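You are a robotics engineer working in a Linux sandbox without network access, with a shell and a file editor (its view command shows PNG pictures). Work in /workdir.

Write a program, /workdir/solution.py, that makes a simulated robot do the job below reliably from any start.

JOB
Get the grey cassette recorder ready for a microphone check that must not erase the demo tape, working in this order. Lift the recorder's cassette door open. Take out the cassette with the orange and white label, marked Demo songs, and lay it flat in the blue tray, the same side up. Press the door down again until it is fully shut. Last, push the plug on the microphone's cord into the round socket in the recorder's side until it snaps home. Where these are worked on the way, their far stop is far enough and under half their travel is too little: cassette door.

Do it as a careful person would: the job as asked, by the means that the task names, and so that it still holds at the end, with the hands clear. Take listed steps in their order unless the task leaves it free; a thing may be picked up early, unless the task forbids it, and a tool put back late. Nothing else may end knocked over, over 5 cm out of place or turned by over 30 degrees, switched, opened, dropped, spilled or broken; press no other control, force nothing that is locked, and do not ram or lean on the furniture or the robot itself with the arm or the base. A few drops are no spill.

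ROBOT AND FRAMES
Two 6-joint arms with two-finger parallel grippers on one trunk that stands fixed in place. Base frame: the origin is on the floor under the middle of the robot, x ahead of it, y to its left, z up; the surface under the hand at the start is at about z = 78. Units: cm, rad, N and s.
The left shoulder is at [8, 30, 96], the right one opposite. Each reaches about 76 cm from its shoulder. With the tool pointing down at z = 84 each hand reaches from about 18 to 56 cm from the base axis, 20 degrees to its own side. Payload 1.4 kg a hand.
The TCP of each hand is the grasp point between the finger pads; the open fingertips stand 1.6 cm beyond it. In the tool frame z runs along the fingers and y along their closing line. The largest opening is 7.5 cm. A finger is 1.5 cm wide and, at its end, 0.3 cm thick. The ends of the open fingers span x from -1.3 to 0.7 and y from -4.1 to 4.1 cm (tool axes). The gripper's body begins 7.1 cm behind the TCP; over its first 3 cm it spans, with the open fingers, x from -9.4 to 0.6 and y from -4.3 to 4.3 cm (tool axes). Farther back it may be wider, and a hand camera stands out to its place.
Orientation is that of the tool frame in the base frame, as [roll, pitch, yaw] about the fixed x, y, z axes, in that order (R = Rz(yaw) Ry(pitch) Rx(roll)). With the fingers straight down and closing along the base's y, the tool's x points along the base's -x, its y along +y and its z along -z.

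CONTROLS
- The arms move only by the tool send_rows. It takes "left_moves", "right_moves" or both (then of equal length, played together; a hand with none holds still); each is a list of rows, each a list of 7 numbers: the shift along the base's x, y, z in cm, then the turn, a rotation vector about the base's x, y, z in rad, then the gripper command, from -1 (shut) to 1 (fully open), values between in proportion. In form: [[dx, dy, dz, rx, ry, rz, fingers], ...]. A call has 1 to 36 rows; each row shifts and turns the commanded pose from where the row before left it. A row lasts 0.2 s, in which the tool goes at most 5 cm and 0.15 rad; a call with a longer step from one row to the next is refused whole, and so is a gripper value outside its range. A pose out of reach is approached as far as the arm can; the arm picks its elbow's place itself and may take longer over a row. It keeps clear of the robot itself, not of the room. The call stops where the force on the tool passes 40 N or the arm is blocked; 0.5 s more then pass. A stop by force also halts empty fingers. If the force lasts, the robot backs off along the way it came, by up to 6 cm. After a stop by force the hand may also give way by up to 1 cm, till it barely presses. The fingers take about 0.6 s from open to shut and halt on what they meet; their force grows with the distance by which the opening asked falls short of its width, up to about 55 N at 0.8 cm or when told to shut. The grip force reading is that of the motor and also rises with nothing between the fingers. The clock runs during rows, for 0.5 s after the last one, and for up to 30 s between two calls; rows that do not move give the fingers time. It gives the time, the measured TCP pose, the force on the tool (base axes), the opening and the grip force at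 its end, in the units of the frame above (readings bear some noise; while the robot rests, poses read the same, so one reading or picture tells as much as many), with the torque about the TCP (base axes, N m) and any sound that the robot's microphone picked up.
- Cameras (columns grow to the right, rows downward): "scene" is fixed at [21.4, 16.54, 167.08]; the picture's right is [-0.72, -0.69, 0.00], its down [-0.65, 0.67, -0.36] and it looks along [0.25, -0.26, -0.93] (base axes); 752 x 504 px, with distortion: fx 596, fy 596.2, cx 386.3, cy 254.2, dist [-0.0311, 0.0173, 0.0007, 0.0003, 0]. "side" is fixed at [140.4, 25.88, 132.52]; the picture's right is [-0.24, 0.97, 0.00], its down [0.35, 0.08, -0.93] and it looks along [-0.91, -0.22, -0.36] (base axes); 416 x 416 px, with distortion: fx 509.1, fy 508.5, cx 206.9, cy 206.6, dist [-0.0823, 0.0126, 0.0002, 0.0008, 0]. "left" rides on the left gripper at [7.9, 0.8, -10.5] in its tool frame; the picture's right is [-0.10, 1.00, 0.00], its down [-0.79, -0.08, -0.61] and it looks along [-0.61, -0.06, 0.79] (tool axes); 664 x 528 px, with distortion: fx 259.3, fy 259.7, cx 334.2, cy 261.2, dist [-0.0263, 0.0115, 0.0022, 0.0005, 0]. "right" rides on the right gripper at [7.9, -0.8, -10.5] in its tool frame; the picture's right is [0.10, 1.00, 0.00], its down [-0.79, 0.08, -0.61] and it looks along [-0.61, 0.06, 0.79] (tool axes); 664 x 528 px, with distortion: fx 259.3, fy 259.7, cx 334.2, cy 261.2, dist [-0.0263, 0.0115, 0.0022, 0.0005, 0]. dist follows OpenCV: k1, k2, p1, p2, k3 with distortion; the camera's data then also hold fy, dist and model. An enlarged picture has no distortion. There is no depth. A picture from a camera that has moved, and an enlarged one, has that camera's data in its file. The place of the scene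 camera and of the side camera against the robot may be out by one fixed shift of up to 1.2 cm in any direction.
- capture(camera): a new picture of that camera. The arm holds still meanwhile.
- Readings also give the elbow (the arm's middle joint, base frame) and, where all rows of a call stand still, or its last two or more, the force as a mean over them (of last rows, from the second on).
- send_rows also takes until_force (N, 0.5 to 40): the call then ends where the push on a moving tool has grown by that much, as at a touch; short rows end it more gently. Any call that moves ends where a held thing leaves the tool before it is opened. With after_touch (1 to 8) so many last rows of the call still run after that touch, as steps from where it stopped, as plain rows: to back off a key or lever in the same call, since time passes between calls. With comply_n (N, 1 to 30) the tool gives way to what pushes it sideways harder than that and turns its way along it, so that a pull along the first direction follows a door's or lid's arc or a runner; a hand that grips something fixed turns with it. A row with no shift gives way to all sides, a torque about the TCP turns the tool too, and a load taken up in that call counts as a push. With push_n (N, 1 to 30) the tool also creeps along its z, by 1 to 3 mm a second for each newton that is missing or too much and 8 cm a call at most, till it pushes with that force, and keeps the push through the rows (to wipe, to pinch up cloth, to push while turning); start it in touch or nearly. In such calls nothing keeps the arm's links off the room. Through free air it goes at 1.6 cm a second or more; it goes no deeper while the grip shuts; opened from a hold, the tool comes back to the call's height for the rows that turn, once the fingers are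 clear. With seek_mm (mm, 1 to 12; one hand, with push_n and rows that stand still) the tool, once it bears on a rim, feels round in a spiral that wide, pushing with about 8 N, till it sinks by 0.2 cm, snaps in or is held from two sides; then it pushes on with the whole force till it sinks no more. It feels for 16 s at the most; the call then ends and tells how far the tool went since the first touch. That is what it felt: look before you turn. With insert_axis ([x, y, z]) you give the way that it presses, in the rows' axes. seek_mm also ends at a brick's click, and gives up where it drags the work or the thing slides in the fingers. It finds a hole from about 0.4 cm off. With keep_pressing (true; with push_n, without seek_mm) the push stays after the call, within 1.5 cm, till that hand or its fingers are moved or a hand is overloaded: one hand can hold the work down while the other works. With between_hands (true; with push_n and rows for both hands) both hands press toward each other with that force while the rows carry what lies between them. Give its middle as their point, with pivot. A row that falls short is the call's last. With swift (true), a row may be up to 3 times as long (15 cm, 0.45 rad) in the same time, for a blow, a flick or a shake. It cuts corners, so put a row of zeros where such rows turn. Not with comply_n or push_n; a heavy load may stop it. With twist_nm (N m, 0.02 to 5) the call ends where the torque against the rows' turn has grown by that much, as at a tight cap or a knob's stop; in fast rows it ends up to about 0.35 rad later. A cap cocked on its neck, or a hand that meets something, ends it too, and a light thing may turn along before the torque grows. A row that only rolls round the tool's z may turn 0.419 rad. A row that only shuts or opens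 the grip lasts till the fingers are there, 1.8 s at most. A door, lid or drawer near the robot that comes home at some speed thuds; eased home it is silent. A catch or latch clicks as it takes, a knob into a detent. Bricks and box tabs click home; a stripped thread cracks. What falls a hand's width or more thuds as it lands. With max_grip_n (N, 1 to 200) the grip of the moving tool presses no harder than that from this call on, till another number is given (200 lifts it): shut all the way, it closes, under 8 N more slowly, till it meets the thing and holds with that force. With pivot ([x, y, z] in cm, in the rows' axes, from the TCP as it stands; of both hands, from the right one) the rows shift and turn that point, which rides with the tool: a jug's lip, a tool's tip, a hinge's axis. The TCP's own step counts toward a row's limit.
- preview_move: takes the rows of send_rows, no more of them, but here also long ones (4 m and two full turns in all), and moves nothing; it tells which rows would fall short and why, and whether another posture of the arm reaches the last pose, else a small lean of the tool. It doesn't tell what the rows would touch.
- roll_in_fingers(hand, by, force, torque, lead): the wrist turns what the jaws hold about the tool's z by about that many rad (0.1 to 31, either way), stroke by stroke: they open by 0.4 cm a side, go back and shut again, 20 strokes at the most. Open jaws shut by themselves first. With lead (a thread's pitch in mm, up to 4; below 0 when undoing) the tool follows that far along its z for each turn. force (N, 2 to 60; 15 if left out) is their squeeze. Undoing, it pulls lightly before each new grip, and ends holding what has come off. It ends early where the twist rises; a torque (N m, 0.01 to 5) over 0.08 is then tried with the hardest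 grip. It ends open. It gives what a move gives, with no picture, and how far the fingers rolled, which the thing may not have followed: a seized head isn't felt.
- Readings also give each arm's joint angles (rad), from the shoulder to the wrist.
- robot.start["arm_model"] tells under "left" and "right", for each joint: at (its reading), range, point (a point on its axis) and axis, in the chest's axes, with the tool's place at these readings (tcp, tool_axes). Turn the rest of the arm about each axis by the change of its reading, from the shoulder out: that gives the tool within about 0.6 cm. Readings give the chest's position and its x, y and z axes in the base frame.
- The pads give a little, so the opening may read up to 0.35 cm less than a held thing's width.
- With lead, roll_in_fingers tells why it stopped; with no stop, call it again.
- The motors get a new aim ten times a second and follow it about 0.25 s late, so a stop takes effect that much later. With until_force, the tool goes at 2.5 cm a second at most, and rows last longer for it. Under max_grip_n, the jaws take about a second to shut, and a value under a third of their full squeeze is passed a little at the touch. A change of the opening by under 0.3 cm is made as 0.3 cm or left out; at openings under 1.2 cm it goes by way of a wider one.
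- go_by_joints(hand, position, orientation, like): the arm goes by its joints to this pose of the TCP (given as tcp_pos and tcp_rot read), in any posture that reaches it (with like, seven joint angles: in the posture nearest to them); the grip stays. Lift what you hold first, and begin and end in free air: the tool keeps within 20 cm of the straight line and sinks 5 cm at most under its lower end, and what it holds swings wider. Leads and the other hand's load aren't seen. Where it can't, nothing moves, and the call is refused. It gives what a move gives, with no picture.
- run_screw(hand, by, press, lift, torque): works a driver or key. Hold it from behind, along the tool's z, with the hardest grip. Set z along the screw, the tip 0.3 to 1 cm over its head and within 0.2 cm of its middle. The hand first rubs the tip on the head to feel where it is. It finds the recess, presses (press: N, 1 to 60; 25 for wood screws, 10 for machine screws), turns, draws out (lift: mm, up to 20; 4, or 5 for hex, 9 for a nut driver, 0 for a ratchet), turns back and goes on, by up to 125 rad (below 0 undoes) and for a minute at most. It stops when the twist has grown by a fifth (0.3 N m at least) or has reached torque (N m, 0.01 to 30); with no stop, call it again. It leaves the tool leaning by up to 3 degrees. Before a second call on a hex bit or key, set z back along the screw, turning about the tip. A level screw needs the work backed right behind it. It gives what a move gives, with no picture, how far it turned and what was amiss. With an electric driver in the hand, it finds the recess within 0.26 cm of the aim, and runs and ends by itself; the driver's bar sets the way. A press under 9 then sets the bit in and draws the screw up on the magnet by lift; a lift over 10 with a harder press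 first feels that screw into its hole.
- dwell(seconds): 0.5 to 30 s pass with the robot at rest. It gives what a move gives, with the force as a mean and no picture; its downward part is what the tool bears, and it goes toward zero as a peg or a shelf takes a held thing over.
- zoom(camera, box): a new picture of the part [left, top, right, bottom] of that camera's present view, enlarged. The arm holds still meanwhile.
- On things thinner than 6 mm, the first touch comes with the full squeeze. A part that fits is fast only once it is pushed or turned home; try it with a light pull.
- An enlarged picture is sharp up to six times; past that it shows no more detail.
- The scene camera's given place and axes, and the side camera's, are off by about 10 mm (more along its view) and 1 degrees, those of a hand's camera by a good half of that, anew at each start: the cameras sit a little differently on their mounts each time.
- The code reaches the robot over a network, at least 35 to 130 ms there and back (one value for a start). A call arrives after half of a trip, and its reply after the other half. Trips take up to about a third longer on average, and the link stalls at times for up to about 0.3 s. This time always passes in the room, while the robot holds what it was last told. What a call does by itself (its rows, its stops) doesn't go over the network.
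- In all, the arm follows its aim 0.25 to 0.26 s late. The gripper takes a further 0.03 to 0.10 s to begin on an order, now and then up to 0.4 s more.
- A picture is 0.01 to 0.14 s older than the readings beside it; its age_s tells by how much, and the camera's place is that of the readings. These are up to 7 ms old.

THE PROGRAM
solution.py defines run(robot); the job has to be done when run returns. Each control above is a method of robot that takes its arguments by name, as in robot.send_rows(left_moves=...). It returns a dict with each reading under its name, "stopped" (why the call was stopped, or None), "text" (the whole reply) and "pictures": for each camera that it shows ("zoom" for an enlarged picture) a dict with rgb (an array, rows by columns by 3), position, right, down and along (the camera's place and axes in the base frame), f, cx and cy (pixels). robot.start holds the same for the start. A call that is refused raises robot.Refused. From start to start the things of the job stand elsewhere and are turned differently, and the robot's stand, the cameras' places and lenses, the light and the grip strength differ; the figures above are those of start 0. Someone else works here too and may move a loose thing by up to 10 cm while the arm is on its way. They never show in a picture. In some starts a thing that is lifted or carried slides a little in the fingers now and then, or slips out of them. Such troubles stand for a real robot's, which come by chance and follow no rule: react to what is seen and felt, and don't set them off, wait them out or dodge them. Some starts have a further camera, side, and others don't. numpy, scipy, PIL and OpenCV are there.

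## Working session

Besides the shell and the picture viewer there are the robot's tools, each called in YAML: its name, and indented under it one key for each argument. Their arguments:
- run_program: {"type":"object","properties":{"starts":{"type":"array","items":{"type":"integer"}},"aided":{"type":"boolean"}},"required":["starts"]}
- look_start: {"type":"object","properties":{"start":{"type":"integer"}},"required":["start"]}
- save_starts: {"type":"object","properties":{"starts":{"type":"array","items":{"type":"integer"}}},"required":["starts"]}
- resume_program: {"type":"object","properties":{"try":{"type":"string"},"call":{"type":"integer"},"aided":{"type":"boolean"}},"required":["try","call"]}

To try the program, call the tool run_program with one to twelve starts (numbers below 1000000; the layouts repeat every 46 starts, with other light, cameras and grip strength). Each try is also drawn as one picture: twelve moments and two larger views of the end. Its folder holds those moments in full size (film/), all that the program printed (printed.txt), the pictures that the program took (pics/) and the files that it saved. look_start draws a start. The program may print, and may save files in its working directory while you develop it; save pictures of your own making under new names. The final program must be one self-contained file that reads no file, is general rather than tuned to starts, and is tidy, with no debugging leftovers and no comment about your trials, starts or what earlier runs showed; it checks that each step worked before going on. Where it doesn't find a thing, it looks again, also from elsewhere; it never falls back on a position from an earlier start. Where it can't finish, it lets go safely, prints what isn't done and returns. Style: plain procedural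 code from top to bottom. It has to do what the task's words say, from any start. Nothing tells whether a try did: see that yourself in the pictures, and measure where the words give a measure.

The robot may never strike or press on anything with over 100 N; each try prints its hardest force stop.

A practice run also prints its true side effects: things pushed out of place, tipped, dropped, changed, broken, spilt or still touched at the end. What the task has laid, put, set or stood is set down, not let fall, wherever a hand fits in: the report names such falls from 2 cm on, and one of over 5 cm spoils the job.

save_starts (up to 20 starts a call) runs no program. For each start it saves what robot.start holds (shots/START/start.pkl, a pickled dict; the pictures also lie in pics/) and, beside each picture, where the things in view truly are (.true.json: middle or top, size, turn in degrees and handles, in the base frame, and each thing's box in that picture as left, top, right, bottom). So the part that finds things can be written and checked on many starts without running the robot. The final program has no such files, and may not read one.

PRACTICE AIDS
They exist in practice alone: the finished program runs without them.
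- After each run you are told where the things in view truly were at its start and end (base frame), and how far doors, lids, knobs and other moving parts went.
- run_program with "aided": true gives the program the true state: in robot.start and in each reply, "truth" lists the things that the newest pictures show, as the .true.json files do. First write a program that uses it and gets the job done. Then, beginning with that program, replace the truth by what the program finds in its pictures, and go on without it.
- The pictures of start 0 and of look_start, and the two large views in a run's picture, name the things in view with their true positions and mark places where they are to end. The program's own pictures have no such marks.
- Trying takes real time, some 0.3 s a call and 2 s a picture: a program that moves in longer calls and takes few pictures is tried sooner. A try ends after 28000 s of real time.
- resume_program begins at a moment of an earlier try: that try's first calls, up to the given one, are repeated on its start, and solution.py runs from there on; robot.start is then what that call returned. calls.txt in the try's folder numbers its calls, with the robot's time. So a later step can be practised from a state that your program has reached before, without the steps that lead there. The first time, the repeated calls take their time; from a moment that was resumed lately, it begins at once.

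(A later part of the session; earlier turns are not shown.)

```bash
cd /workdir && ./build.sh && wc -l p*.py solution.py && cat build.sh final.sh
```

```text
    81 p0_head.py
   414 p1_vision.py
   217 p2_motion.py
   191 p3_look.py
   519 p4_job.py
  1617 solution.py
  3039 total
#!/bin/bash
cd /workdir; cat p0_head.py p1_vision.py p2_motion.py p3_look.py p4_job.py dbg.py "$@" > solution.py; python3 -m pyflakes solution.py 2>/dev/null; python3 -c "import ast;ast.parse(open('solution.py').read())"
#!/bin/bash
# builds solution.py without the development notes
cd /workdir; cat p0_head.py p1_vision.py p2_motion.py p3_look.py p4_job.py | grep -vE '^\s*(note\(|heard\(|trace\b|else: note\(|for view in views: note\()' | python3 -c "
import sys,re
s=re.sub(r'\n{4,}','\n\n\n',sys.stdin.read()).rstrip()+'\n'
open('solution.py','w').write(s)"
python3 -c "import ast;ast.parse(open('solution.py').read())"; grep -nE 'note\(|heard\(|trace|snap\(' solution.py; awk 'length>120{print FILENAME": "FNR": "length}' solution.py; wc -l solution.py
```

```bash
cd /workdir && cat p0_head.py p1_vision.py
```

```text
"""Ready the cassette recorder for a microphone check: open its door, lay the demo
cassette in the blue tray, shut the door and plug the microphone in.

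A cassette that lies on the shut door is first set aside on the desk, since it would
fall off as the door rises. Things are found by fitting outline models to the pictures,
and the same fits tell where each hand truly is. Lengths are in cm, angles in rad.
"""
from itertools import product

import cv2
import numpy as np
from numpy import radians
from numpy.linalg import inv, norm
from scipy.ndimage import gaussian_filter1d
from scipy.spatial.transform import Rotation

DESK = 78.0
SHOULDERS = {"left": np.array([6.0, 30.0, 96.0]), "right": np.array([6.0, -30.0, 96.0])}
WORK_AREA = np.array([50.0, 0.0, DESK])     # the middle of what the two arms reach
OPENING = 7.5
TIP = (0.65, 0.0, 1.45)     # midway between the fingertips' corners on the camera's side (tool frame)

# Tints: how a part's colour differs from what surrounds it, as weights on red, green and blue.
LIGHT, DARK = (0.33, 0.33, 0.33), (-0.33, -0.33, -0.33)
RED, NOT_WOOD, BLUISH = (1.0, -1.0, 0.0), (-0.8, 0.0, 0.4), (-0.25, 0.0, 0.65)

# Models are lists of rounded boxes: middle, half size of the core, rounding radius, tint.
# A box without a tint only hides what lies behind it.
# The recorder's frame lies on the desk under its middle, with the socket towards -x.
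RECORDER = [((0, 0, 2.2), (6.98, 11.9, 1.9), 0.5, NOT_WOOD),
            ((0, 0, 0.25), (9, 14, 0.3), 0, None),
            ((0, 0, 4.7), (7.14, 12.12, 0.2), 0.1, None),
            ((0, 0, 5.0), (7.22, 12.2, 0), 0, BLUISH),
            ((-4.0, -8.25, 5.02), (2.5, 0.6, 0), 0, LIGHT),
            ((-5.1, -10.54, 5.28), (1.1, 0.92, 0.27), 0.12, RED)]
RECORDER += [((x, -10.54, 5.28), (1.1, 0.92, 0.27), 0.12, LIGHT) for x in (-1.7, 1.7, 5.1)]
RECORDER += [((0, y, 5.0), (6.0, 0.14, 0), 0, DARK) for y in (5.1, 8.1, 11.1)]
DOOR = [((0, -1.75, 5.48), (5.87, 4.28, 0.34), 0.1, DARK),
        ((0, -6.64, 5.87), (1.98, 0.52, 0.13), 0, DARK)]
HINGE, KNOB, SOCKET = (0, 2.4, 5.6), (5.2, -8.0, 6.2), (-7.68, -3.0, 2.4)
CASSETTE = [((0, 0, 0), (4.86, 3.06, 0.33), 0.12, DARK),
            ((0, 0.655, 0.46), (4.4, 2.065, 0), 0, LIGHT),
            ((0, 0.185, 0.46), (4.4, 1.095, 0), 0, RED)]
TRAY = [((0, 0, 0.7), (6.3, 4.05, 0.5), 0.2, NOT_WOOD)]

# The plug is a row of rods along x, pin ahead: from, to, radius, tint, the ends that show, and at which angles.
RIM, CAP = (-0.9, -0.7, 0.7, 0.9), (-0.6, -0.3, 0, 0.3, 0.6)
PLUG = [(-1.8, 1.8, 0.6, DARK, (-1, 1), RIM), (1.8, 4.3, 0.27, NOT_WOOD, (1,), CAP), (-2.6, -1.8, 0.33, DARK, (), ())]
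BARREL = [(-1.8, 1.4, 0.6, DARK, (-1,), RIM), (-1.8, 1.4, 0.6, LIGHT, (), ()), (-2.6, -1.8, 0.3, DARK, (), ())]
PIN = [(3.2, 4.15, 0.29, BLUISH, (1,), np.linspace(-0.8, 0.8, 9)),
       (1.55, 1.55, 0.59, LIGHT, (1,), np.r_[-1:-0.5:6j, 0.5:1:6j])]

# One finger's outline as its camera sees it (tool frame, y from the pad), and points for each stretch.
FINGER = [(-3.15, 0.0, -2.02), (-1.65, -0.06, -0.09), (-0.41, -0.06, 1.31), (0.59, -0.04, 1.35),
          (0.72, 0.2, 1.25), (0.77, 0.65, -1.49), (0.85, 1.52, -3.81)]
FINGER_POINTS = (8, 8, 8, 4, 14, 10)

# The hand's outermost points (tool frame), each with the room that it needs.
HAND_POINTS = [((8.7, 0, -12.7), 2.2)]
HAND_POINTS += [((x, y, z), room) for x, z, room in ((-9.4, -7.1, 1.0), (0.6, -7.1, 1.0), (-3.2, -2.0, 0.4))
                for y in (-4.3, 4.3)]

# The share of a thing's outline that a picture must show for the thing to count as seen.
SURE = {"cassette": 0.5, "tray": 0.45, "plug": 0.5}

# The opening of the fingers when they hold a thing.
GRIPPED = {"cassette": 6.3, "plug": 1.05}

UP, DOWN = np.array([0, 0, 1.0]), np.array([0, 0, -1.0])
LEANS = (0.0, -0.08, 0.08, -0.16, 0.16)     # sideways leans that gain reach when the cassette is set down
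SKEWS = 0.07 * np.arange(-4, 5)             # turns against the cassette that the open fingers have room for

now = {}        # the latest readings
arms = {}       # for each hand: the corrections to its readings and its camera, its grip, whether it is out
things = {}     # each thing's last seen pose, the door's angle and the scene camera's correction
sounds = []     # what the robot has heard


class Unfinished(Exception):
    """The job can't be carried on."""

# ---------------------------------------------------------------- poses

def frame(position=(0, 0, 0), rotvec=(0, 0, 0)):
    """A 4x4 pose from a position and a rotation vector."""
    pose = np.eye(4)
    pose[:3, :3] = Rotation.from_rotvec(rotvec).as_matrix()
    pose[:3, 3] = position
    return pose


def apply(pose, points):
    return np.asarray(points, float) @ pose[:3, :3].T + pose[:3, 3]


def yaw_of(pose):
    return np.arctan2(pose[1, 0], pose[0, 0])


def wrap(angle, period=2 * np.pi):
    return (angle + period / 2) % period - period / 2


def varied(pose, pivot, twists):
    """The pose moved by each twist (shift, then turn), given in the frame pivot."""
    moves = np.tile(np.eye(4), (len(twists), 1, 1))
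    moves[:, :3, :3] = Rotation.from_rotvec(twists[:, 3:]).as_matrix()
    moves[:, :3, 3] = twists[:, :3]
    return pivot @ moves @ inv(pivot) @ pose


# ---------------------------------------------------------------- fitting models to pictures

def make_view(picture):
    """An undistorted picture with its camera's pose."""
    f, centre = picture["f"], np.array([picture["cx"], picture["cy"]])
    image = np.ascontiguousarray(picture["rgb"])
    if picture.get("dist") is not None:
        lens = np.array([[f, 0, centre[0]], [0, picture.get("fy", f), centre[1]], [0, 0, 1]])
        square = lens.copy()
        square[1, 1] = f
        image = cv2.undistort(image, lens, np.array(picture["dist"], float), None, square)
    pose = np.eye(4)
    axes = np.column_stack([picture["right"], picture["down"], picture["along"]])
    pose[:3, :3] = Rotation.from_matrix(axes).as_matrix()
    pose[:3, 3] = picture["position"]
    free = np.zeros(image.shape[:2], np.uint8)
    free[3:-3, 3:-3] = 1
    return {"image": image.astype(np.float32), "f": f, "centre": centre, "pose": pose, "free": free}


def project(view, points):
    local = (points - view["pose"][:3, 3]) @ view["pose"][:3, :3]
    return view["centre"] + view["f"] * local[..., :2] / np.maximum(local[..., 2:], 0.5)


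def on_level(view, pixels, z):
    """Where the rays through these pixels meet the height z."""
    rays = np.c_[(pixels - view["centre"]) / view["f"], np.ones(len(pixels))] @ view["pose"][:3, :3].T
    eye = view["pose"][:3, 3]
    return eye + rays * (z - eye[2]) / np.minimum(rays[:, 2:], -1e-6)


def sample(image, pixels):
    pixels = np.asarray(pixels, np.float32)
    return cv2.remap(image, pixels[..., 0], pixels[..., 1], cv2.INTER_LINEAR)


def outline(view, parts, pose, spacing=5.0):
    """Points on the visible outlines of a model's parts, in the model's frame:
    their places, directions along the outline and the tints expected inside."""
    eye = apply(inv(pose), view["pose"][:3, 3])
    points, tangents, tints, owners = [], [], [], []
    for index, (middle, half, radius, tint) in enumerate(parts):
        if tint is None:
            continue
        middle, half = np.array(middle, float), np.array(half, float)
        for axis in range(3):
            a, b = (axis + 1) % 3, (axis + 2) % 3
            for sign_a, sign_b in ((1, 1), (1, -1), (-1, 1), (-1, -1)):
                sees_a = sign_a * (eye[a] - middle[a]) > half[a]
                sees_b = sign_b * (eye[b] - middle[b]) > half[b]
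                if sees_a == sees_b or half[axis] == 0:
                    continue
                side = np.zeros(3)
                side[[a, b]] = sign_a, sign_b
                along, centre = np.eye(3)[axis], middle + side * half
                outward = np.cross(along, centre - eye)
                length = 2 * half[axis] * view["f"] * norm(outward) / norm(centre - eye) ** 2
                count = int(min(length / spacing + 0.5, 60))
                if outward @ side < 0:
                    along, outward = -along, -outward
                steps = ((np.arange(count) + 0.5) / max(count, 1) * 2 - 1) * half[axis]
                points.append(centre + radius * outward / norm(outward) + steps[:, None] * along)
                tangents += [along] * count
                tints += [tint] * count
                owners += [index] * count
    if not owners:
        return np.zeros((0, 3)), np.zeros((0, 3)), np.zeros((0, 3))
    points, owners = np.vstack(points), np.array(owners)
    middles = np.array([part[0] for part in parts], float)
    halves = np.array([np.add(part[1], 0.8 * part[2]) for part in parts])
    rays = (eye - points)[:, None] + 1e-9
    first = (middles - halves - points[:, None]) / rays
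    second = (middles + halves - points[:, None]) / rays
    enter = np.maximum(np.minimum(first, second).max(2), 0)
    leave = np.minimum(np.maximum(first, second).min(2), 1)
    hidden = (leave - enter) * norm(rays, axis=2) > 0.25
    hidden[np.arange(len(points)), owners] = False
    shown = ~hidden.any(1)
    return points[shown], np.array(tangents)[shown], np.array(tints, float)[shown]


def rod_outline(view, rods, pose):
    """The outline of rods that lie along the model's x axis, in the form that outline gives."""
    eye = apply(inv(pose), view["pose"][:3, 3])
    axis = np.array([1.0, 0, 0])
    toward = np.array([0, eye[1], eye[2]]) / norm(eye[1:])
    aside = np.cross(axis, toward)
    points, outwards, tangents, tints = [], [], [], []
    for start, end, radius, tint, ends, angles in rods:
        for side in (aside, -aside):
            for x in np.arange(start + 0.15, end - 0.1, 0.15):
                points.append(x * axis + radius * side)
                outwards.append(side)
                tangents.append(axis)
        for sign in ends:
            x = end if sign > 0 else start
            rim = -toward if sign * (eye[0] - x) > 0 else toward
            for angle in angles:
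                points.append(x * axis + radius * (np.cos(angle) * rim + np.sin(angle) * aside))
                outwards.append(sign * axis)
                tangents.append(np.cos(angle) * aside - np.sin(angle) * rim)
        tints += [tint] * (len(points) - len(tints))
    points, tangents = np.array(points), np.array(tangents)
    flip = np.sign((np.cross(tangents, points - eye) * outwards).sum(1))
    return points, tangents * flip[:, None], np.array(tints)


def plug_outline(view, pose):
    return rod_outline(view, PLUG, pose)


def pin_outline(view, pose):
    """The held plug from behind. How far the pin shows beyond the barrel's rim tells its pitch."""
    return rod_outline(view, PIN, pose)


def socket_outline(*_):
    """The dark hole and the bright six-sided nut around it, in the recorder's frame."""
    angles = radians(np.arange(5, 360, 10))
    flats = angles - wrap(angles, np.pi / 3)
    radii = np.r_[np.full(36, 0.3), 0.52 / np.cos(angles - flats)]
    angles, facing = np.r_[angles, angles], np.r_[angles, flats]
    points = SOCKET + radii[:, None] * np.c_[np.zeros(72), np.cos(angles), np.sin(angles)]
    return points, np.c_[np.zeros(72), -np.sin(facing), np.cos(facing)], np.repeat([DARK, LIGHT], 36, axis=0)


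def finger_outline(width):
    """The outline of both fingers at this opening, in the tool frame."""
    points, tangents = [], []
    for side in (1, -1):
        line = (np.array(FINGER) + [0, width / 2, 0]) * [1, side, 1]
        for a, b, count in zip(line[:-1], line[1:], FINGER_POINTS):
            points += list(a + (b - a) * (np.arange(count)[:, None] + 0.5) / count)
            tangents += [side * (b - a) / norm(b - a)] * count
    return np.array(points), np.array(tangents), np.tile(DARK, (len(points), 1))


def edge_pixels(view, edges, poses):
    """Pixels and outward unit normals of outline points under one pose or many."""
    points, tangents, _ = edges
    turn = np.swapaxes(poses[..., :3, :3], -1, -2)
    world = points @ turn + poses[..., None, :3, 3]
    pixels = project(view, world)
    along = project(view, world + 0.01 * tangents @ turn) - pixels
    along /= norm(along, axis=-1, keepdims=True) + 1e-12
    return pixels, np.stack([along[..., 1], -along[..., 0]], -1)


def rate_poses(view, edges, poses, blur):
    """How well the picture's edges, blurred, agree with the outline under each pose."""
    key = ("slopes", blur)
    if key not in view:
        soft = cv2.GaussianBlur(view["image"], (0, 0), blur)
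        scale = blur * view["free"][..., None] / (soft.mean(2, keepdims=True) + 15)
        view[key] = [np.gradient(soft, axis=axis).astype(np.float32) * scale.astype(np.float32) for axis in (1, 0)]
    tints = edges[2]
    pixels, normals = edge_pixels(view, edges, poses)
    across = [(sample(slope, pixels) * tints).sum(-1) for slope in view[key]]
    inward = -(across[0] * normals[..., 0] + across[1] * normals[..., 1])
    sideways = np.abs(across[0] * normals[..., 1] - across[1] * normals[..., 0])
    return np.tanh((inward - sideways).clip(0) / 0.12).mean(-1)


def match_edges(view, edges, pose, reach):
    """For each outline point, the offset to the best edge along its normal, and that edge's strength."""
    tints = edges[2]
    pixels, normals = edge_pixels(view, edges, pose)
    if "linear" not in view:
        view["linear"] = cv2.GaussianBlur(view["image"] ** 2, (0, 0), 0.7)
    offsets = np.arange(-reach - 2, reach + 2.1, 0.5)
    line = pixels[:, None] + offsets[:, None] * normals[:, None]
    along = normals[:, None, ::-1] * [1.5, -1.5]
    light = sum(sample(view["linear"], line + k * along) for k in (-1, 0, 1)) / 3
    profile = (light * tints[:, None]).sum(-1)
    slope = profile[:, :-4] - profile[:, 4:]
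    level = np.sqrt(light[:, :-4].mean(-1) + light[:, 4:].mean(-1))
    inner = (slope / (level + 20) ** 2)[:, 1:-1]
    offsets = offsets[2:-2]
    peaks = (slope[:, 1:-1] >= slope[:, :-2]) & (slope[:, 1:-1] > slope[:, 2:]) & (np.abs(offsets[1:-1]) <= reach)
    merit = peaks * np.tanh(inner / 0.3) * np.exp(-0.5 * (offsets[1:-1] / reach) ** 2)
    best, row = merit.argmax(1) + 1, np.arange(len(pixels))
    before, peak, after = slope[row, best - 1], slope[row, best], slope[row, best + 1]
    offset = offsets[best] + 0.25 * (after - before) / np.maximum(2 * peak - before - after, 1e-6)
    free = sample(view["free"], pixels[None])[0] > 0
    strength = np.where(merit.max(1) > 0.03, np.tanh(inner[row, best - 1] / 0.1), 0) * free
    return np.where(strength > 0, offset, 0), strength, free


def outline_slopes(view, edges, pose, pivot, twist):
    """How far each outline point moves across the outline per unit of each twist."""
    steps = np.vstack([np.zeros(6), 1e-4 * np.eye(6)])
    pixels, normals = edge_pixels(view, edges, varied(pose, pivot, twist + steps))
    return ((pixels[1:] - pixels[0]) * normals[0]).sum(-1).T / 1e-4


def refine(view, shape, pose, pivot, slack, twist, reaches=(6, 4, 3, 2, 2, 2)):
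    """Pull the outline onto the picture's edges. Returns the twist, the summed
    support of the outline's points and their number in view."""
    slack = np.asarray(slack, float)
    support, count = 0.0, 0
    for reach in reaches:
        here = varied(pose, pivot, twist[None])[0]
        edges = shape(view, here)
        if len(edges[0]) < 6:
            return twist, 0.0, 0
        offset, strength, free = match_edges(view, edges, here, reach)
        jacobian = outline_slopes(view, edges, pose, pivot, twist) * slack
        current = twist / np.where(slack > 0, slack, np.inf)
        change = np.zeros(6)
        for _ in range(4):
            rest = offset - jacobian @ change
            weight = strength / (1 + (rest / (0.35 * reach)) ** 2) / 4
            change = np.linalg.solve((jacobian.T * weight) @ jacobian + np.eye(6),
                                     (jacobian.T * weight) @ offset - current)
        twist = twist + change * slack
        support, count = (strength * np.exp(-0.5 * rest ** 2)).sum(), free.sum()
    return twist, support, count


def distinct(points, spacing, count):
    """The indices of the first points that keep this spacing from one another."""
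    left, chosen = np.ones(len(points), bool), []
    while left.any() and len(chosen) < count:
        chosen.append(left.argmax())
        left &= norm(points - points[chosen[-1]], axis=1) > spacing
    return chosen


def fit(view, model, pose, pivot, slack, search=3000):
    """The pose of a model near a guess. slack is the guess's spread in the six twists
    about pivot. Returns the pose and the share of its outline that was found."""
    slack = np.asarray(slack, float)
    shape = model if callable(model) else lambda view, at: outline(view, model, at)
    starts = [np.zeros(6)]
    edges = shape(view, pose)
    random = np.random.default_rng(0)
    near = np.abs(edge_pixels(view, edges, pose)[0] - np.array(view["free"].shape[::-1]) / 2).max(1) < 400
    some = random.permutation(np.flatnonzero(near))[:200]
    if search and len(some) > 6:
        edges = [column[some] for column in edges]
        slopes = outline_slopes(view, edges, pose, pivot, np.zeros(6)) * slack
        stiffness = slopes.T @ slopes / len(slopes)
        measure = np.linalg.cholesky(stiffness + 1e-6 * np.eye(6))
        twists = 1.2 * random.normal(size=(4 * search, 6))
        coarse = [blur for blur in (12, 8, 6, 4) if blur < max(np.sqrt(np.trace(stiffness)) / 5, 5)]
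        for blur, count in [(blur, 40) for blur in coarse] + [(3, 30), (3, 20), (2, 15), (2, 10), (1.5, 8)]:
            rating = np.concatenate([rate_poses(view, edges, varied(pose, pivot, batch * slack), blur)
                                     for batch in np.array_split(twists, len(twists) // 400 + 1)])
            twists = twists[np.argsort(0.001 * (twists ** 2).sum(1) - rating)]
            best = twists[distinct(twists @ measure, 0.9 * blur, count)]
            spread = inv(stiffness / (0.55 * blur) ** 2 + 2 * np.eye(6))
            noise = random.multivariate_normal(np.zeros(6), spread, search) * random.uniform(0.3, 1.2, (search, 1))
            twists = np.vstack([best, best[np.arange(search) % len(best)] + noise])
        starts += list(best * slack)
    results = [refine(view, shape, pose, pivot, slack, start) for start in starts]
    twist, support, count = max(results, key=lambda r: r[1] / (r[2] + 30) - 0.002 * norm(r[0] / (slack + 1e-9)) ** 2)
    return varied(pose, pivot, twist[None])[0], support / (count + 10)


def trusted(support, change, spread, least=0.33):
    """Whether to believe a fit: the farther it strayed from its guess, the more of the outline must show."""
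    return support > least + 0.04 * norm(change[:3]) / spread


def blobs(view, mask, z, smallest, largest):
    """Middles, at height z, of the mask's patches whose area (cm2) is in range, largest first."""
    _, _, stats, middles = cv2.connectedComponentsWithStats(mask.astype(np.uint8))
    spots = on_level(view, middles[1:], z)
    areas = stats[1:, cv2.CC_STAT_AREA] * (norm(spots - view["pose"][:3, 3], axis=1) / view["f"]) ** 2
    return [spots[i] for i in np.argsort(-areas) if smallest < areas[i] < largest]


def best_fit(view, model, spots, anchor, spread):
    """The best level pose of a model, turned any way, whose anchor point lies near one of the spots."""
    best = None, 0.0
    for spot in spots:
        pose, _ = fit(view, model, frame(spot - anchor), frame(spot), (spread, spread, 0, 0, 0, 3.0), search=2000)
        found = fit(view, model, pose, pose, (0.5, 0.5, 0.5, 0.01, 0.01, 0.05), search=200)
        best = max(best, found, key=lambda result: result[1])
        if best[1] > 0.62:
            break
    return best


def colours(view):
    """Red, green and blue, each relative to the picture's brightness around it."""
    soft = cv2.GaussianBlur(view["image"], (0, 0), 1.0) + 8
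    return np.moveaxis(soft / soft.mean(2, keepdims=True), 2, 0)


def find_recorder(view):
    red, green, blue = colours(view)
    keys = blobs(view, (red - green > 0.4) & (green - blue < 0.35 * (red - green)), DESK + 5.6, 0.8, 12)
    return best_fit(view, RECORDER + DOOR, keys[:8], np.array([-5.1, -10.54, 5.6]), 0.4)


def door_pose(angle):
    """The pose of the door's model when it stands open by angle."""
    return things["recorder"] @ frame(HINGE, (-angle, 0, 0)) @ frame(-np.array(HINGE))


def door_is_shut():
    return things["door"] < radians(2.5)


def find_door_angle(views):
    """The door's angle on which all views agree best."""
    angles = radians(np.arange(0, 103))
    support = np.zeros((len(views), len(angles)))
    for (row, view), (column, angle) in product(enumerate(views), enumerate(angles)):
        edges = outline(view, DOOR, door_pose(angle))
        offset, strength, free = match_edges(view, edges, door_pose(angle), 4)
        support[row, column] = (strength * np.exp(-0.5 * (offset / 2) ** 2)).sum() / (free.sum() + 30)
    support = (gaussian_filter1d(support, 1.2) + 0.05).prod(0)
    note("angle", None, None, support.max(), int(support.argmax()))
    return angles[support.argmax()]


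def surface_height(spots):
    """The height of what a thing would rest on at these spots."""
    x, y, _ = apply(inv(things["recorder"]), spots).T
    on_door = door_is_shut() & (abs(x) < 6) & (-7.2 < y) & (y < 2.6)
    return DESK + 5.0 * ((abs(x) < 7.5) & (abs(y) < 12.5)) + on_door


def find_cassette(view):
    """The label has an orange band with a dark window in it, and a white strip beside it."""
    red, green, _ = colours(view)
    layers = np.dstack([red - green, np.log(cv2.GaussianBlur(view["image"].mean(2), (0, 0), 1.0) + 10)])
    spots = WORK_AREA + np.mgrid[-28:35:0.4, -38:38:0.4, 0:1].reshape(3, -1).T
    spots[:, 2] = surface_height(spots) + 0.45
    band = [(x, y, 0.45) for x in (-3.2, 3.2) for y in (-0.5, 0.85)]
    marks = np.array(band + [(x, 2.1, 0.45) for x in (-3.5, -2, 2, 3.5)] + [(-0.9, 0.2, 0.45), (0.9, 0.2, 0.45)])
    turns, ratings = [frame(rotvec=(0, 0, yaw)) for yaw in radians(np.arange(0, 360, 8))], []
    for turn in turns:
        redness, light = sample(layers, project(view, spots[:, None] + apply(turn, marks))).T
        orange = np.sort(redness[:4], 0)[:2].mean(0) - np.maximum(redness[4:8].max(0), redness[8:].mean(0))
        ratings.append(np.minimum(2 * orange, light[4:8].min(0) - light[8:].max(0)))
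    order = np.argsort(-np.max(ratings, 0))[:400]
    guesses = [frame(spots[i]) @ turns[np.argmax(ratings, 0)[i]] for i in order[distinct(spots[order], 2.0, 4)]]
    guesses += [pose @ frame((0, 0.7, 0), (0, 0, np.pi)) for pose in guesses]
    fits = [fit(view, CASSETTE, pose, pose, (0.5, 0.4, 0.4, 0.02, 0.02, 0.1), search=400) for pose in guesses]
    return max(fits, key=lambda result: result[1])


def find_tray(view):
    red, _, blue = colours(view)
    size = max(3, int(view["f"] / 60) | 1)
    spots = []
    for blueness in (0.15, 0.0):
        mask = cv2.morphologyEx((blue - red > blueness).astype(np.uint8), cv2.MORPH_OPEN, np.ones((size, size)))
        spots += blobs(view, mask, DESK + 1, 20, 160)[:4]
    return best_fit(view, TRAY, spots, np.array([0, 0, 1.0]), 1.5)


def find_plug(view):
    """The plug is a dark barrel with wood on both sides and a bright grey pin at one end."""
    grey = view["image"].mean(2)
    red, _, blue = colours(view)
    scale = view["f"] / max(1.1 * (view["pose"][2, 3] - DESK), 20)
    disc = lambda size: cv2.getStructuringElement(cv2.MORPH_ELLIPSE, (int(size * scale) | 1,) * 2)
    dark = np.log((cv2.morphologyEx(grey, cv2.MORPH_CLOSE, disc(2.5)) + 10) / (cv2.dilate(grey, disc(0.5)) + 10))
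    dark = cv2.GaussianBlur(dark.clip(0), (0, 0), 0.8 * scale)
    peaks = (dark == cv2.dilate(dark, disc(1.0))) & (dark > 0.1) & (view["free"] > 0)
    spots = on_level(view, np.argwhere(peaks)[:, ::-1], DESK + 0.6)
    turns = np.array([frame(rotvec=(0, 0, yaw)) @ frame((x, y, 0)) for yaw in np.arange(0, 6.28, 0.06)
                      for x in (-0.4, 0.1, 0.6) for y in (-0.2, 0, 0.2)])
    lines = [((-1.3, 0), (1.3, 0)), ((2.4, 0), (3.7, 0)), ((-1.5, 1.3), (3.5, 1.1)), ((-1.5, -1.3), (3.5, -1.1))]
    points = np.c_[np.vstack([np.linspace(*line, 8) for line in lines]), np.zeros(32)]
    points = points @ np.swapaxes(turns[:, :3, :3], 1, 2) + turns[:, None, :3, 3]
    layers, guesses = np.dstack([np.log(grey + 10), red - blue]), []
    for spot in spots[norm(spots - WORK_AREA, axis=1) < 40]:
        values = sample(layers, project(view, spot + points)).reshape(-1, 4, 8, 2).mean(2)
        light, warmth = values[..., 0], values[..., 1]
        rating = np.minimum(light[:, 1:].min(1) - light[:, 0], 2 * (warmth[:, 2:].min(1) - warmth[:, :2].max(1)))
        guesses.append((rating.max(), frame(spot) @ turns[rating.argmax()]))
    guesses = sorted((guess for guess in guesses if guess[0] > 0.1), key=lambda guess: -guess[0])[:3]
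    fits = [fit(view, plug_outline, pose, pose, (0.4, 0.2, 0, 0, 0, 0.08), search=200) for _, pose in guesses]
    return max(fits, key=lambda result: result[1], default=(None, 0.0))


MODELS = {"cassette": CASSETTE, "tray": TRAY, "plug": plug_outline}
FINDERS = {"cassette": find_cassette, "tray": find_tray, "plug": find_plug}
```

```bash
cd /workdir && cat p2_motion.py p3_look.py
```

```text
# ---------------------------------------------------------------- the arms

def tool_pose(spot, heading, tilt, roll=0.0, point=TIP):
    """The tool's pose with its point on the spot, its fingers leaning by tilt towards heading."""
    pose = frame(spot, Rotation.from_euler("ZYZ", [heading, np.pi - tilt, roll]).as_rotvec())
    return pose @ frame(-np.asarray(point, float))


def raised(pose, height):
    return frame((0, 0, height)) @ pose


def inward(hand, pose):
    """The level direction from a pose to the hand's shoulder."""
    way = (SHOULDERS[hand] - pose[:3, 3]) * [1, 1, 0]
    return way / norm(way)


def above(hand, pose, height):
    """The pose raised, and drawn back and leaned as far as it takes to stay in reach."""
    back, least = inward(hand, pose), np.interp(norm(gap(frame(SHOULDERS[hand]), pose)[:2]), (40, 55), (0, 0.35))
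    options = []
    for ease in np.linspace(0, 1, 6):
        lean = frame(pose[:3, 3], 0.03 * ease * height * np.cross(UP, back)) @ frame(-pose[:3, 3])
        options.append(frame(height * (UP + (least + 0.45 * ease) * back)) @ lean @ pose)
    return max(options, key=lambda option: min(reach_margin(hand, option), 2.0))


def leeway(hand, pose):
    """How far the arm is from full stretch (cm) and its joints from their limits (tenths of a rad) at a true pose."""
    axes = arms[hand]["turn"].T @ pose[:3, :3]
    wrist = pose[:3, 3] - arms[hand]["shift"] + axes @ (-4.4, 0, -16.63) - SHOULDERS[hand]
    axes = frame(rotvec=(0, 0, -np.arctan2(wrist[1], wrist[0])))[:3, :3] @ axes
    pitch, side, roll = Rotation.from_matrix(axes[:, [2, 1, 0]] * [1, 1, -1]).as_euler("YZX")
    out, up = norm(wrist[:2]) - 2 - 7.4 * np.cos(pitch), wrist[2] + 7.4 * np.sin(pitch)
    upper, fore = 26.4, 25.2
    bend = np.arccos(np.clip((out ** 2 + up ** 2 - upper ** 2 - fore ** 2) / (2 * upper * fore), -1, 1))
    lean = np.arctan2(out, up) - np.arctan2(fore * np.sin(bend), upper + fore * np.cos(bend))
    nod = pitch - lean - bend + 1.33
    joints = 1.53 - abs(nod), 1.53 - abs(side), 2.05 - abs(roll), 2.8 - bend, lean - 0.04
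    return upper + fore - np.hypot(out, up), 10 * min(joints)


def reach_margin(hand, pose):
    return min(leeway(hand, pose))


def margin(hand, pose):
    """The arm's reach margin at a true pose and just above it; none if the hand would touch anything."""
    boxes = [((0, 0, 0), (99, 99, 1.4)), ((0, 0, 3), (7.5, 12.5, 3))]
    boxes += [((0, 3, 10), (6, 2, 5.5))] * (not door_is_shut())
    points, rooms = zip(*HAND_POINTS)
    points = apply(inv(things["recorder"]) @ pose, points)
    if any((norm((np.abs(points - middle) - half).clip(0), axis=1) < rooms).any() for middle, half in boxes):
        return -np.inf
    return min(reach_margin(hand, pose), reach_margin(hand, raised(pose, 2.5)))


def read_pose(hand):
    return frame(now[hand + "_tcp_pos"], Rotation.from_euler("xyz", now[hand + "_tcp_rot"]).as_rotvec())


def corrected(hand, pose):
    """A pose of the arm's own reckoning, corrected by what the hand's camera last saw."""
    true = frame(pose[:3, 3] + arms[hand]["shift"])
    true[:3, :3] = arms[hand]["turn"] @ pose[:3, :3]
    return true


def hand_pose(hand):
    return corrected(hand, read_pose(hand))


def correct_hand(hand, view, change):
    """Take in that a hand and its view truly lie displaced by change."""
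    true, read = change @ hand_pose(hand), read_pose(hand)
    arms[hand].update(shift=true[:3, 3] - read[:3, 3], turn=true[:3, :3] @ read[:3, :3].T)
    view["pose"] = change @ view["pose"]


def gap(start, end):
    """The shift and the turn that lead from one pose to another."""
    return np.r_[end[:3, 3] - start[:3, 3], Rotation.from_matrix(end[:3, :3] @ start[:3, :3].T).as_rotvec()]


def lead(hand):
    """By how much the command is ahead of the tool, for the joints' friction or what the tool presses on."""
    return gap(read_pose(hand), arms[hand]["command"])


def play(robot, hand, steps, **options):
    """Send steps to the arm, each held back as far as it would take the command to the arm's full stretch."""
    arm, rows = arms[hand], []
    for step in steps:
        command = frame(arm["command"][:3, 3] + step[:3], step[3:]) @ frame(-arm["command"][:3, 3]) @ arm["command"]
        command[:3, 3] += max(0.45 - leeway(hand, corrected(hand, command))[0], 0) * inward(hand, command)
        rows.append([*map(float, gap(arm["command"], command)), arm["grip"]])
        arm["command"] = command
    for first in range(0, len(rows), 36):
        reply = robot.send_rows(**{hand + "_moves": rows[first:first + 36]}, **options)
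        now.clear()
        now.update(reply)
        heard(reply)
        sounds.append(str(now.get("heard")))
        if now["stopped"]:
            for other in arms:      # a stop sets both commands back to where the tools are
                arms[other]["command"] = read_pose(other)
            break


def shift(robot, hand, way, pace=3.0):
    """One straight move by a shift and a turn, at pace cm a row."""
    way = np.r_[way, np.zeros(6 - len(way))]
    count = int(max(norm(way[:3]) / pace, norm(way[3:]) / 0.12)) + 1
    play(robot, hand, [way / count] * count)


def move(robot, hand, target, within=0.8, pace=3.0):
    """Go straight to a pose and make up for the joints' lag. Tells whether the tool got there."""
    far = norm(gap(hand_pose(hand), target)[:3]) > 8
    shift(robot, hand, gap(corrected(hand, arms[hand]["command"]) if far else hand_pose(hand), target), pace)
    aim = hand_pose(hand)[:3, 3]
    for _ in range(8):
        rest = gap(hand_pose(hand), target)
        if now["stopped"] or norm(rest[:3]) < within and norm(rest[3:]) < 0.02 + within / 20:
            return not now["stopped"]
        unanswered = aim - hand_pose(hand)[:3, 3]
        if norm(unanswered) > 2.3:
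            shift(robot, hand, -unanswered)
            break
        step = rest * min(1, 0.8 / norm(rest[:3])) * [1, 1, 1, 0.5, 0.5, 0.5]
        aim += step[:3]
        shift(robot, hand, step, pace)
    note("MISS", None, None, None, hand, gap(hand_pose(hand), target))
    return False


def snapped():
    return any("snap" in sound for sound in sounds)


def creep(robot, hand, target, way, push, force=30.0, aside=None):
    """Creep along a direction up to a pose, steering onto the line through it, or else pressing aside by so
    much a step while the tool keeps to that line. Ends early at a snap, at that force, or where the tool
    stalls while the command runs on by push. Returns the distance that is left."""
    rest = gap(hand_pose(hand), target)
    left = rest[:3] @ way
    unanswered = -1.2       # the joints' friction swallows this much at first
    trace = []
    while left > 0.04 and unanswered < push:
        advance, before = min(0.3, left + 0.05), left
        steer = (0.6 * (rest[:3] - left * way)).clip(-0.4, 0.4) if aside is None else aside
        play(robot, hand, [np.r_[advance * way + steer, 0.4 * rest[3:].clip(-0.05, 0.05)]])
        rest = gap(hand_pose(hand), target)
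        left = rest[:3] @ way
        unanswered = min(unanswered + 0.2, 0) if before - left > 0.4 * advance else unanswered + advance - before + left
        trace.append((advance, before - left, -way @ now[hand + "_contact_force"]))
        strayed = aside is not None and norm(rest[:3] - left * way) > 0.6
        if now["stopped"] or "snap" in sounds[-1] or strayed or -way @ now[hand + "_contact_force"] > force:
            break
    note("creep", None, None, None, rest, lead(hand), Trace(trace))
    return left


def ease_off(robot, hand):
    """Take back most of the command's lead, so that the tool stays in place but no longer presses."""
    ahead = lead(hand)
    if norm(ahead[:3]) > 1.2:
        shift(robot, hand, -ahead * (1 - 0.8 / norm(ahead[:3])), pace=1.0)


def glide(robot, hand, target, way, push=2.0):
    """Creep up to a pose or a light touch. Returns the distance that is left."""
    left = creep(robot, hand, target, way, push)
    if left > 0.04:
        ease_off(robot, hand)
    return left


def travel(robot, hand, target, height=13.0, within=0.8):
    """Go to a pose with the fingertips at least height above the desk on the way."""
    here = hand_pose(hand)
    stops = [above(hand, pose, DESK + height - apply(pose, TIP)[2]) for pose in (here, target)
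             if apply(pose, TIP)[2] < DESK + height - 1 and norm(gap(here, target)[:2]) > 4]
    for stop in stops:
        move(robot, hand, stop, 1.5)
        if now["stopped"]:
            return False
    return move(robot, hand, target, within)


def go_home(robot, hands=tuple(SHOULDERS)):
    for hand in hands:
        if arms[hand]["out"]:
            home = tool_pose((36, 1.15 * SHOULDERS[hand][1], DESK + 13), 0, 0)
            travel(robot, hand, home, within=2.0)
            arms[hand]["out"] = False


def reach_out(robot, hand, target, width):
    """Bring a hand, opened to width, to a pose; the other hand makes way."""
    go_home(robot, [other for other in arms if other != hand])
    arms[hand].update(out=True, grip=2 * width / OPENING - 1)
    travel(robot, hand, target)


def set_grip(robot, hand, width, force=200):
    arms[hand]["grip"] = float(np.clip(2 * width / OPENING - 1, -1, 1))
    play(robot, hand, np.zeros((5, 6)), max_grip_n=force)


def rise(robot, hand, height):
    start = hand_pose(hand)
    shift(robot, hand, 2.5 * UP, pace=0.5)
    move(robot, hand, above(hand, start, height), 0.7, pace=1.5)


# ---------------------------------------------------------------- looking

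def hide(view, corners):
    """Mark what lies behind the hull of these points as not free."""
    view.setdefault("hidden", []).append(apply(inv(view["pose"]), corners))
    hull = cv2.convexHull(project(view, corners).astype(np.int32))
    cv2.fillConvexPoly(view["free"], hull, 0)
    cv2.polylines(view["free"], [hull], True, 0, 5)


def hide_hand(view):
    """Hide what the camera's own gripper and its load cover."""
    hand = view["camera"]
    finger = np.array(FINGER + [(0.9, 2.6, -6.5), (-6.0, 0, -6.5), (0.9, 0, -6.5)]) + [0, now[hand + "_width"] / 2, 0]
    body = [(x, y, -6.5) for x in (1.0, -9.4) for y in (-6, 6)] + [(1.0, -6, -14), (1.0, 6, -14)]
    for corners in (finger, finger * [1, -1, 1], body):
        hide(view, apply(hand_pose(hand), corners))


def take_view(robot, camera):
    view = make_view(robot.capture(camera=camera)["pictures"][camera])
    view["camera"] = camera
    if camera in arms:
        view["pose"] = hand_pose(camera) @ arms[camera]["mount"] @ inv(read_pose(camera)) @ view["pose"]
        hide_hand(view)
    else:
        view["pose"] = things["scene camera"] @ view["pose"]
    return view


def enlarged(robot, view, spot, radius):
    """A sharper view of what lies within radius of the spot."""
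    size = np.array(view["free"].shape[::-1])
    half = size / 2 * np.clip(2 * radius * view["f"] / norm(spot - view["pose"][:3, 3]) / size[1], 1 / 6, 0.95)
    middle = np.clip(project(view, spot), half + 1, size - half - 1)
    box = [int(value) for value in np.r_[middle - half, middle + half]]
    close = make_view(robot.zoom(camera=view["camera"], box=box)["pictures"]["zoom"])
    close.update(camera=view["camera"], pose=view["pose"])
    for corners in view.get("hidden", []):
        hide(close, apply(view["pose"], corners))
    return close


def calibrate_camera(robot, hand):
    """Find how the hand's camera sits against its open fingers."""
    for nudge in ((0, 0, 0), (4, 0, 3), (0, -np.sign(SHOULDERS[hand][1]) * 6, 0), (-6, 0, 0)):
        shift(robot, hand, nudge)
        tool = hand_pose(hand)
        view = enlarged(robot, take_view(robot, hand), apply(tool, (0, 0, -1)), 5.0)
        view["free"][3:-3, 3:-3] = 1
        fingers = finger_outline(now[hand + "_width"])
        seen, support = fit(view, lambda *_: fingers, tool, view["pose"], (0.35, 0.35, 0.65, 0.008, 0.008, 0.008))
        note("fingers", view, seen, support)
        if support > 0.65:
            arms[hand]["mount"] = inv(seen) @ tool @ arms[hand]["mount"]
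            return
    raise Unfinished(f"the {hand} camera doesn't make out its fingers")


def levelled(pose, z):
    return frame((pose[0, 3], pose[1, 3], z), (0, 0, yaw_of(pose)))


def recorder_model():
    return RECORDER + DOOR * int(door_is_shut())


def look_out(robot, hand, offset):
    """A view from high above, towards a place at this offset from the recorder."""
    middle = things["recorder"][:3, 3] if "recorder" in things else WORK_AREA
    way = middle[:2] + offset - SHOULDERS[hand][:2]
    spot = SHOULDERS[hand][:2] + way / norm(way) * np.clip(norm(way) - 10, 28, 50)
    reach_out(robot, hand, tool_pose((*spot, DESK + 17), np.arctan2(way[1], way[0]), radians(30)), OPENING)
    return look(robot, hand) if "recorder" in things else take_view(robot, hand)


def lookouts(robot):
    """Views of the desk: from above with the arms aside, then from the hands at several places."""
    go_home(robot)
    yield take_view(robot, "scene")
    for hand, offset in (("left", (0, -2)), ("right", (-12, -12)), ("right", (0, -26)), ("right", (0, -2)),
                         ("left", (-16, 0)), ("left", (-12, -12))):
        yield look_out(robot, hand, offset)


def survey_recorder(robot):
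    """Find the recorder. Seen from above, it also tells the scene camera's true height and tilt."""
    things.pop("recorder", None)
    for view in lookouts(robot):
        pose, support = find_recorder(view)
        if support > 0.25:
            view = enlarged(robot, view, apply(pose, (0, 0, 5)), 16)
            pose, support = fit(view, recorder_model(), pose, pose, (0.6, 0.6, 0.7, 0.012, 0.012, 0.06))
            note("recorder", view, pose, support)
        if support > 0.4:
            things["recorder"] = levelled(pose, DESK)
            if view["camera"] == "scene":
                things["scene camera"] = things["recorder"] @ inv(pose) @ things["scene camera"]
            return
    raise Unfinished("the recorder is nowhere to be seen")


def look(robot, hand, doubt=1.0):
    """A view from the hand's camera, which also tells from the recorder where the hand truly is."""
    view = take_view(robot, hand)
    slack = np.repeat([doubt if arms[hand]["placed"] else 1.7, 0.04 * doubt], 3)
    seen, support = fit(view, recorder_model(), things["recorder"], frame(hand_pose(hand)[:3, 3]), slack)
    note("look", view, seen, support, gap(hand_pose(hand), things["recorder"] @ inv(seen) @ hand_pose(hand)))
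    change = things["recorder"] @ inv(seen)
    view["placed"] = trusted(support, gap(hand_pose(hand), change @ hand_pose(hand)), slack[0])
    if view["placed"]:
        correct_hand(hand, view, change)
        arms[hand]["placed"] = True
    return view


def place_hand(robot, hand):
    """Tells whether the hand's camera makes out the recorder, from where it is or else from higher up."""
    for height in (3, 4):
        if look(robot, hand)["placed"]:
            return True
        move(robot, hand, above(hand, hand_pose(hand), height))
    return look(robot, hand)["placed"]


def recognise(robot, view, name):
    """Look for a thing in a view, first where it was last seen. Tells whether it is found, and else forgets it."""
    pose, support = things.pop(name, None), 0.0
    loose = 0.0 if name == "plug" else 0.4 if view.get("placed") else 1.0
    slack = np.array([1.0, 1.0, loose, 0.04 * loose, 0.04 * loose, 0.07])
    if pose is not None:
        pose, support = fit(view, MODELS[name], pose, pose, slack, search=1000)
    if support < SURE[name] + 0.1:
        pose, support = max((pose, support), FINDERS[name](view), key=lambda result: result[1])
    if support > 0.25:
        view = enlarged(robot, view, pose[:3, 3], 7.5)
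        pose, support = fit(view, MODELS[name], pose, pose, slack * [0.3, 0.3, 1, 1, 1, 0.5], search=400)
        if name == "cassette" and support < 0.75:
            leaning = fit(view, CASSETTE, pose, pose, (0.6, 0.6, 1.0, 0.2, 0.2, 0.05), search=1000)
            if leaning[1] > support + 0.1:
                pose, support = leaning
    note(name, view, pose, support)
    if support > SURE[name]:
        things[name] = pose
    return name in things


def seek(robot, name):
    """Tells whether a thing's place is known, after looking for it from one place after another if need be."""
    return name in things or any(recognise(robot, view, name) for view in lookouts(robot))


def locate(robot, name):
    if not seek(robot, name):
        raise Unfinished(f"the {name} is nowhere to be seen")


def sight(robot, hand, name):
    """From well above a thing, see where it lies now. Tells whether that is about where it was thought to be."""
    expected = things[name]
    if not recognise(robot, look(robot, hand), name):
        return False
    change = gap(expected, things[name])
    return norm(change[:3]) < 2.0 and norm(change[3:]) < 0.2


def home_in(robot, hand, name, view=None):
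    """From close by, correct the hand's place against a thing. Tells whether the thing is still there."""
    view = view or take_view(robot, hand)
    slack = (0.35, 0.35, 0, 0, 0, 0.02) if name == "plug" else (0.35, 0.35, 0.3, 0.012, 0.012, 0.02)
    seen, support = fit(view, MODELS[name], things[name], things[name], slack, search=1000)
    note(name + " near", view, seen, support, gap(seen, things[name]))
    if not trusted(support, gap(seen, things[name]), slack[0]):
        return False
    correct_hand(hand, view, things[name] @ inv(seen))
    return True


def free_spots(view):
    """Places on the bare desk that take the cassette and the fingers, each with its room to spare."""
    grid = np.stack(np.meshgrid(np.arange(25, 75, 0.25), np.arange(-35, 35, 0.25), DESK, indexing="ij"), -1)[:, :, 0]
    image = sample(view["image"], project(view, grid)) + 8
    grey = image.mean(2)
    warmth = cv2.GaussianBlur((image[..., 0] - image[..., 2]) / grey, (0, 0), 1)
    wood = warmth > 0.45 * np.median(warmth[warmth > 0.25])
    wood &= grey > 0.45 * cv2.morphologyEx(grey, cv2.MORPH_CLOSE, np.ones((9, 9)))
    fits = cv2.erode(wood.astype(np.uint8), np.ones((41, 33)), borderValue=0)
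    room = cv2.distanceTransform(fits, cv2.DIST_L2, 3)[::2, ::2] / 4
    return grid[::2, ::2][room > 0], room[room > 0]
```

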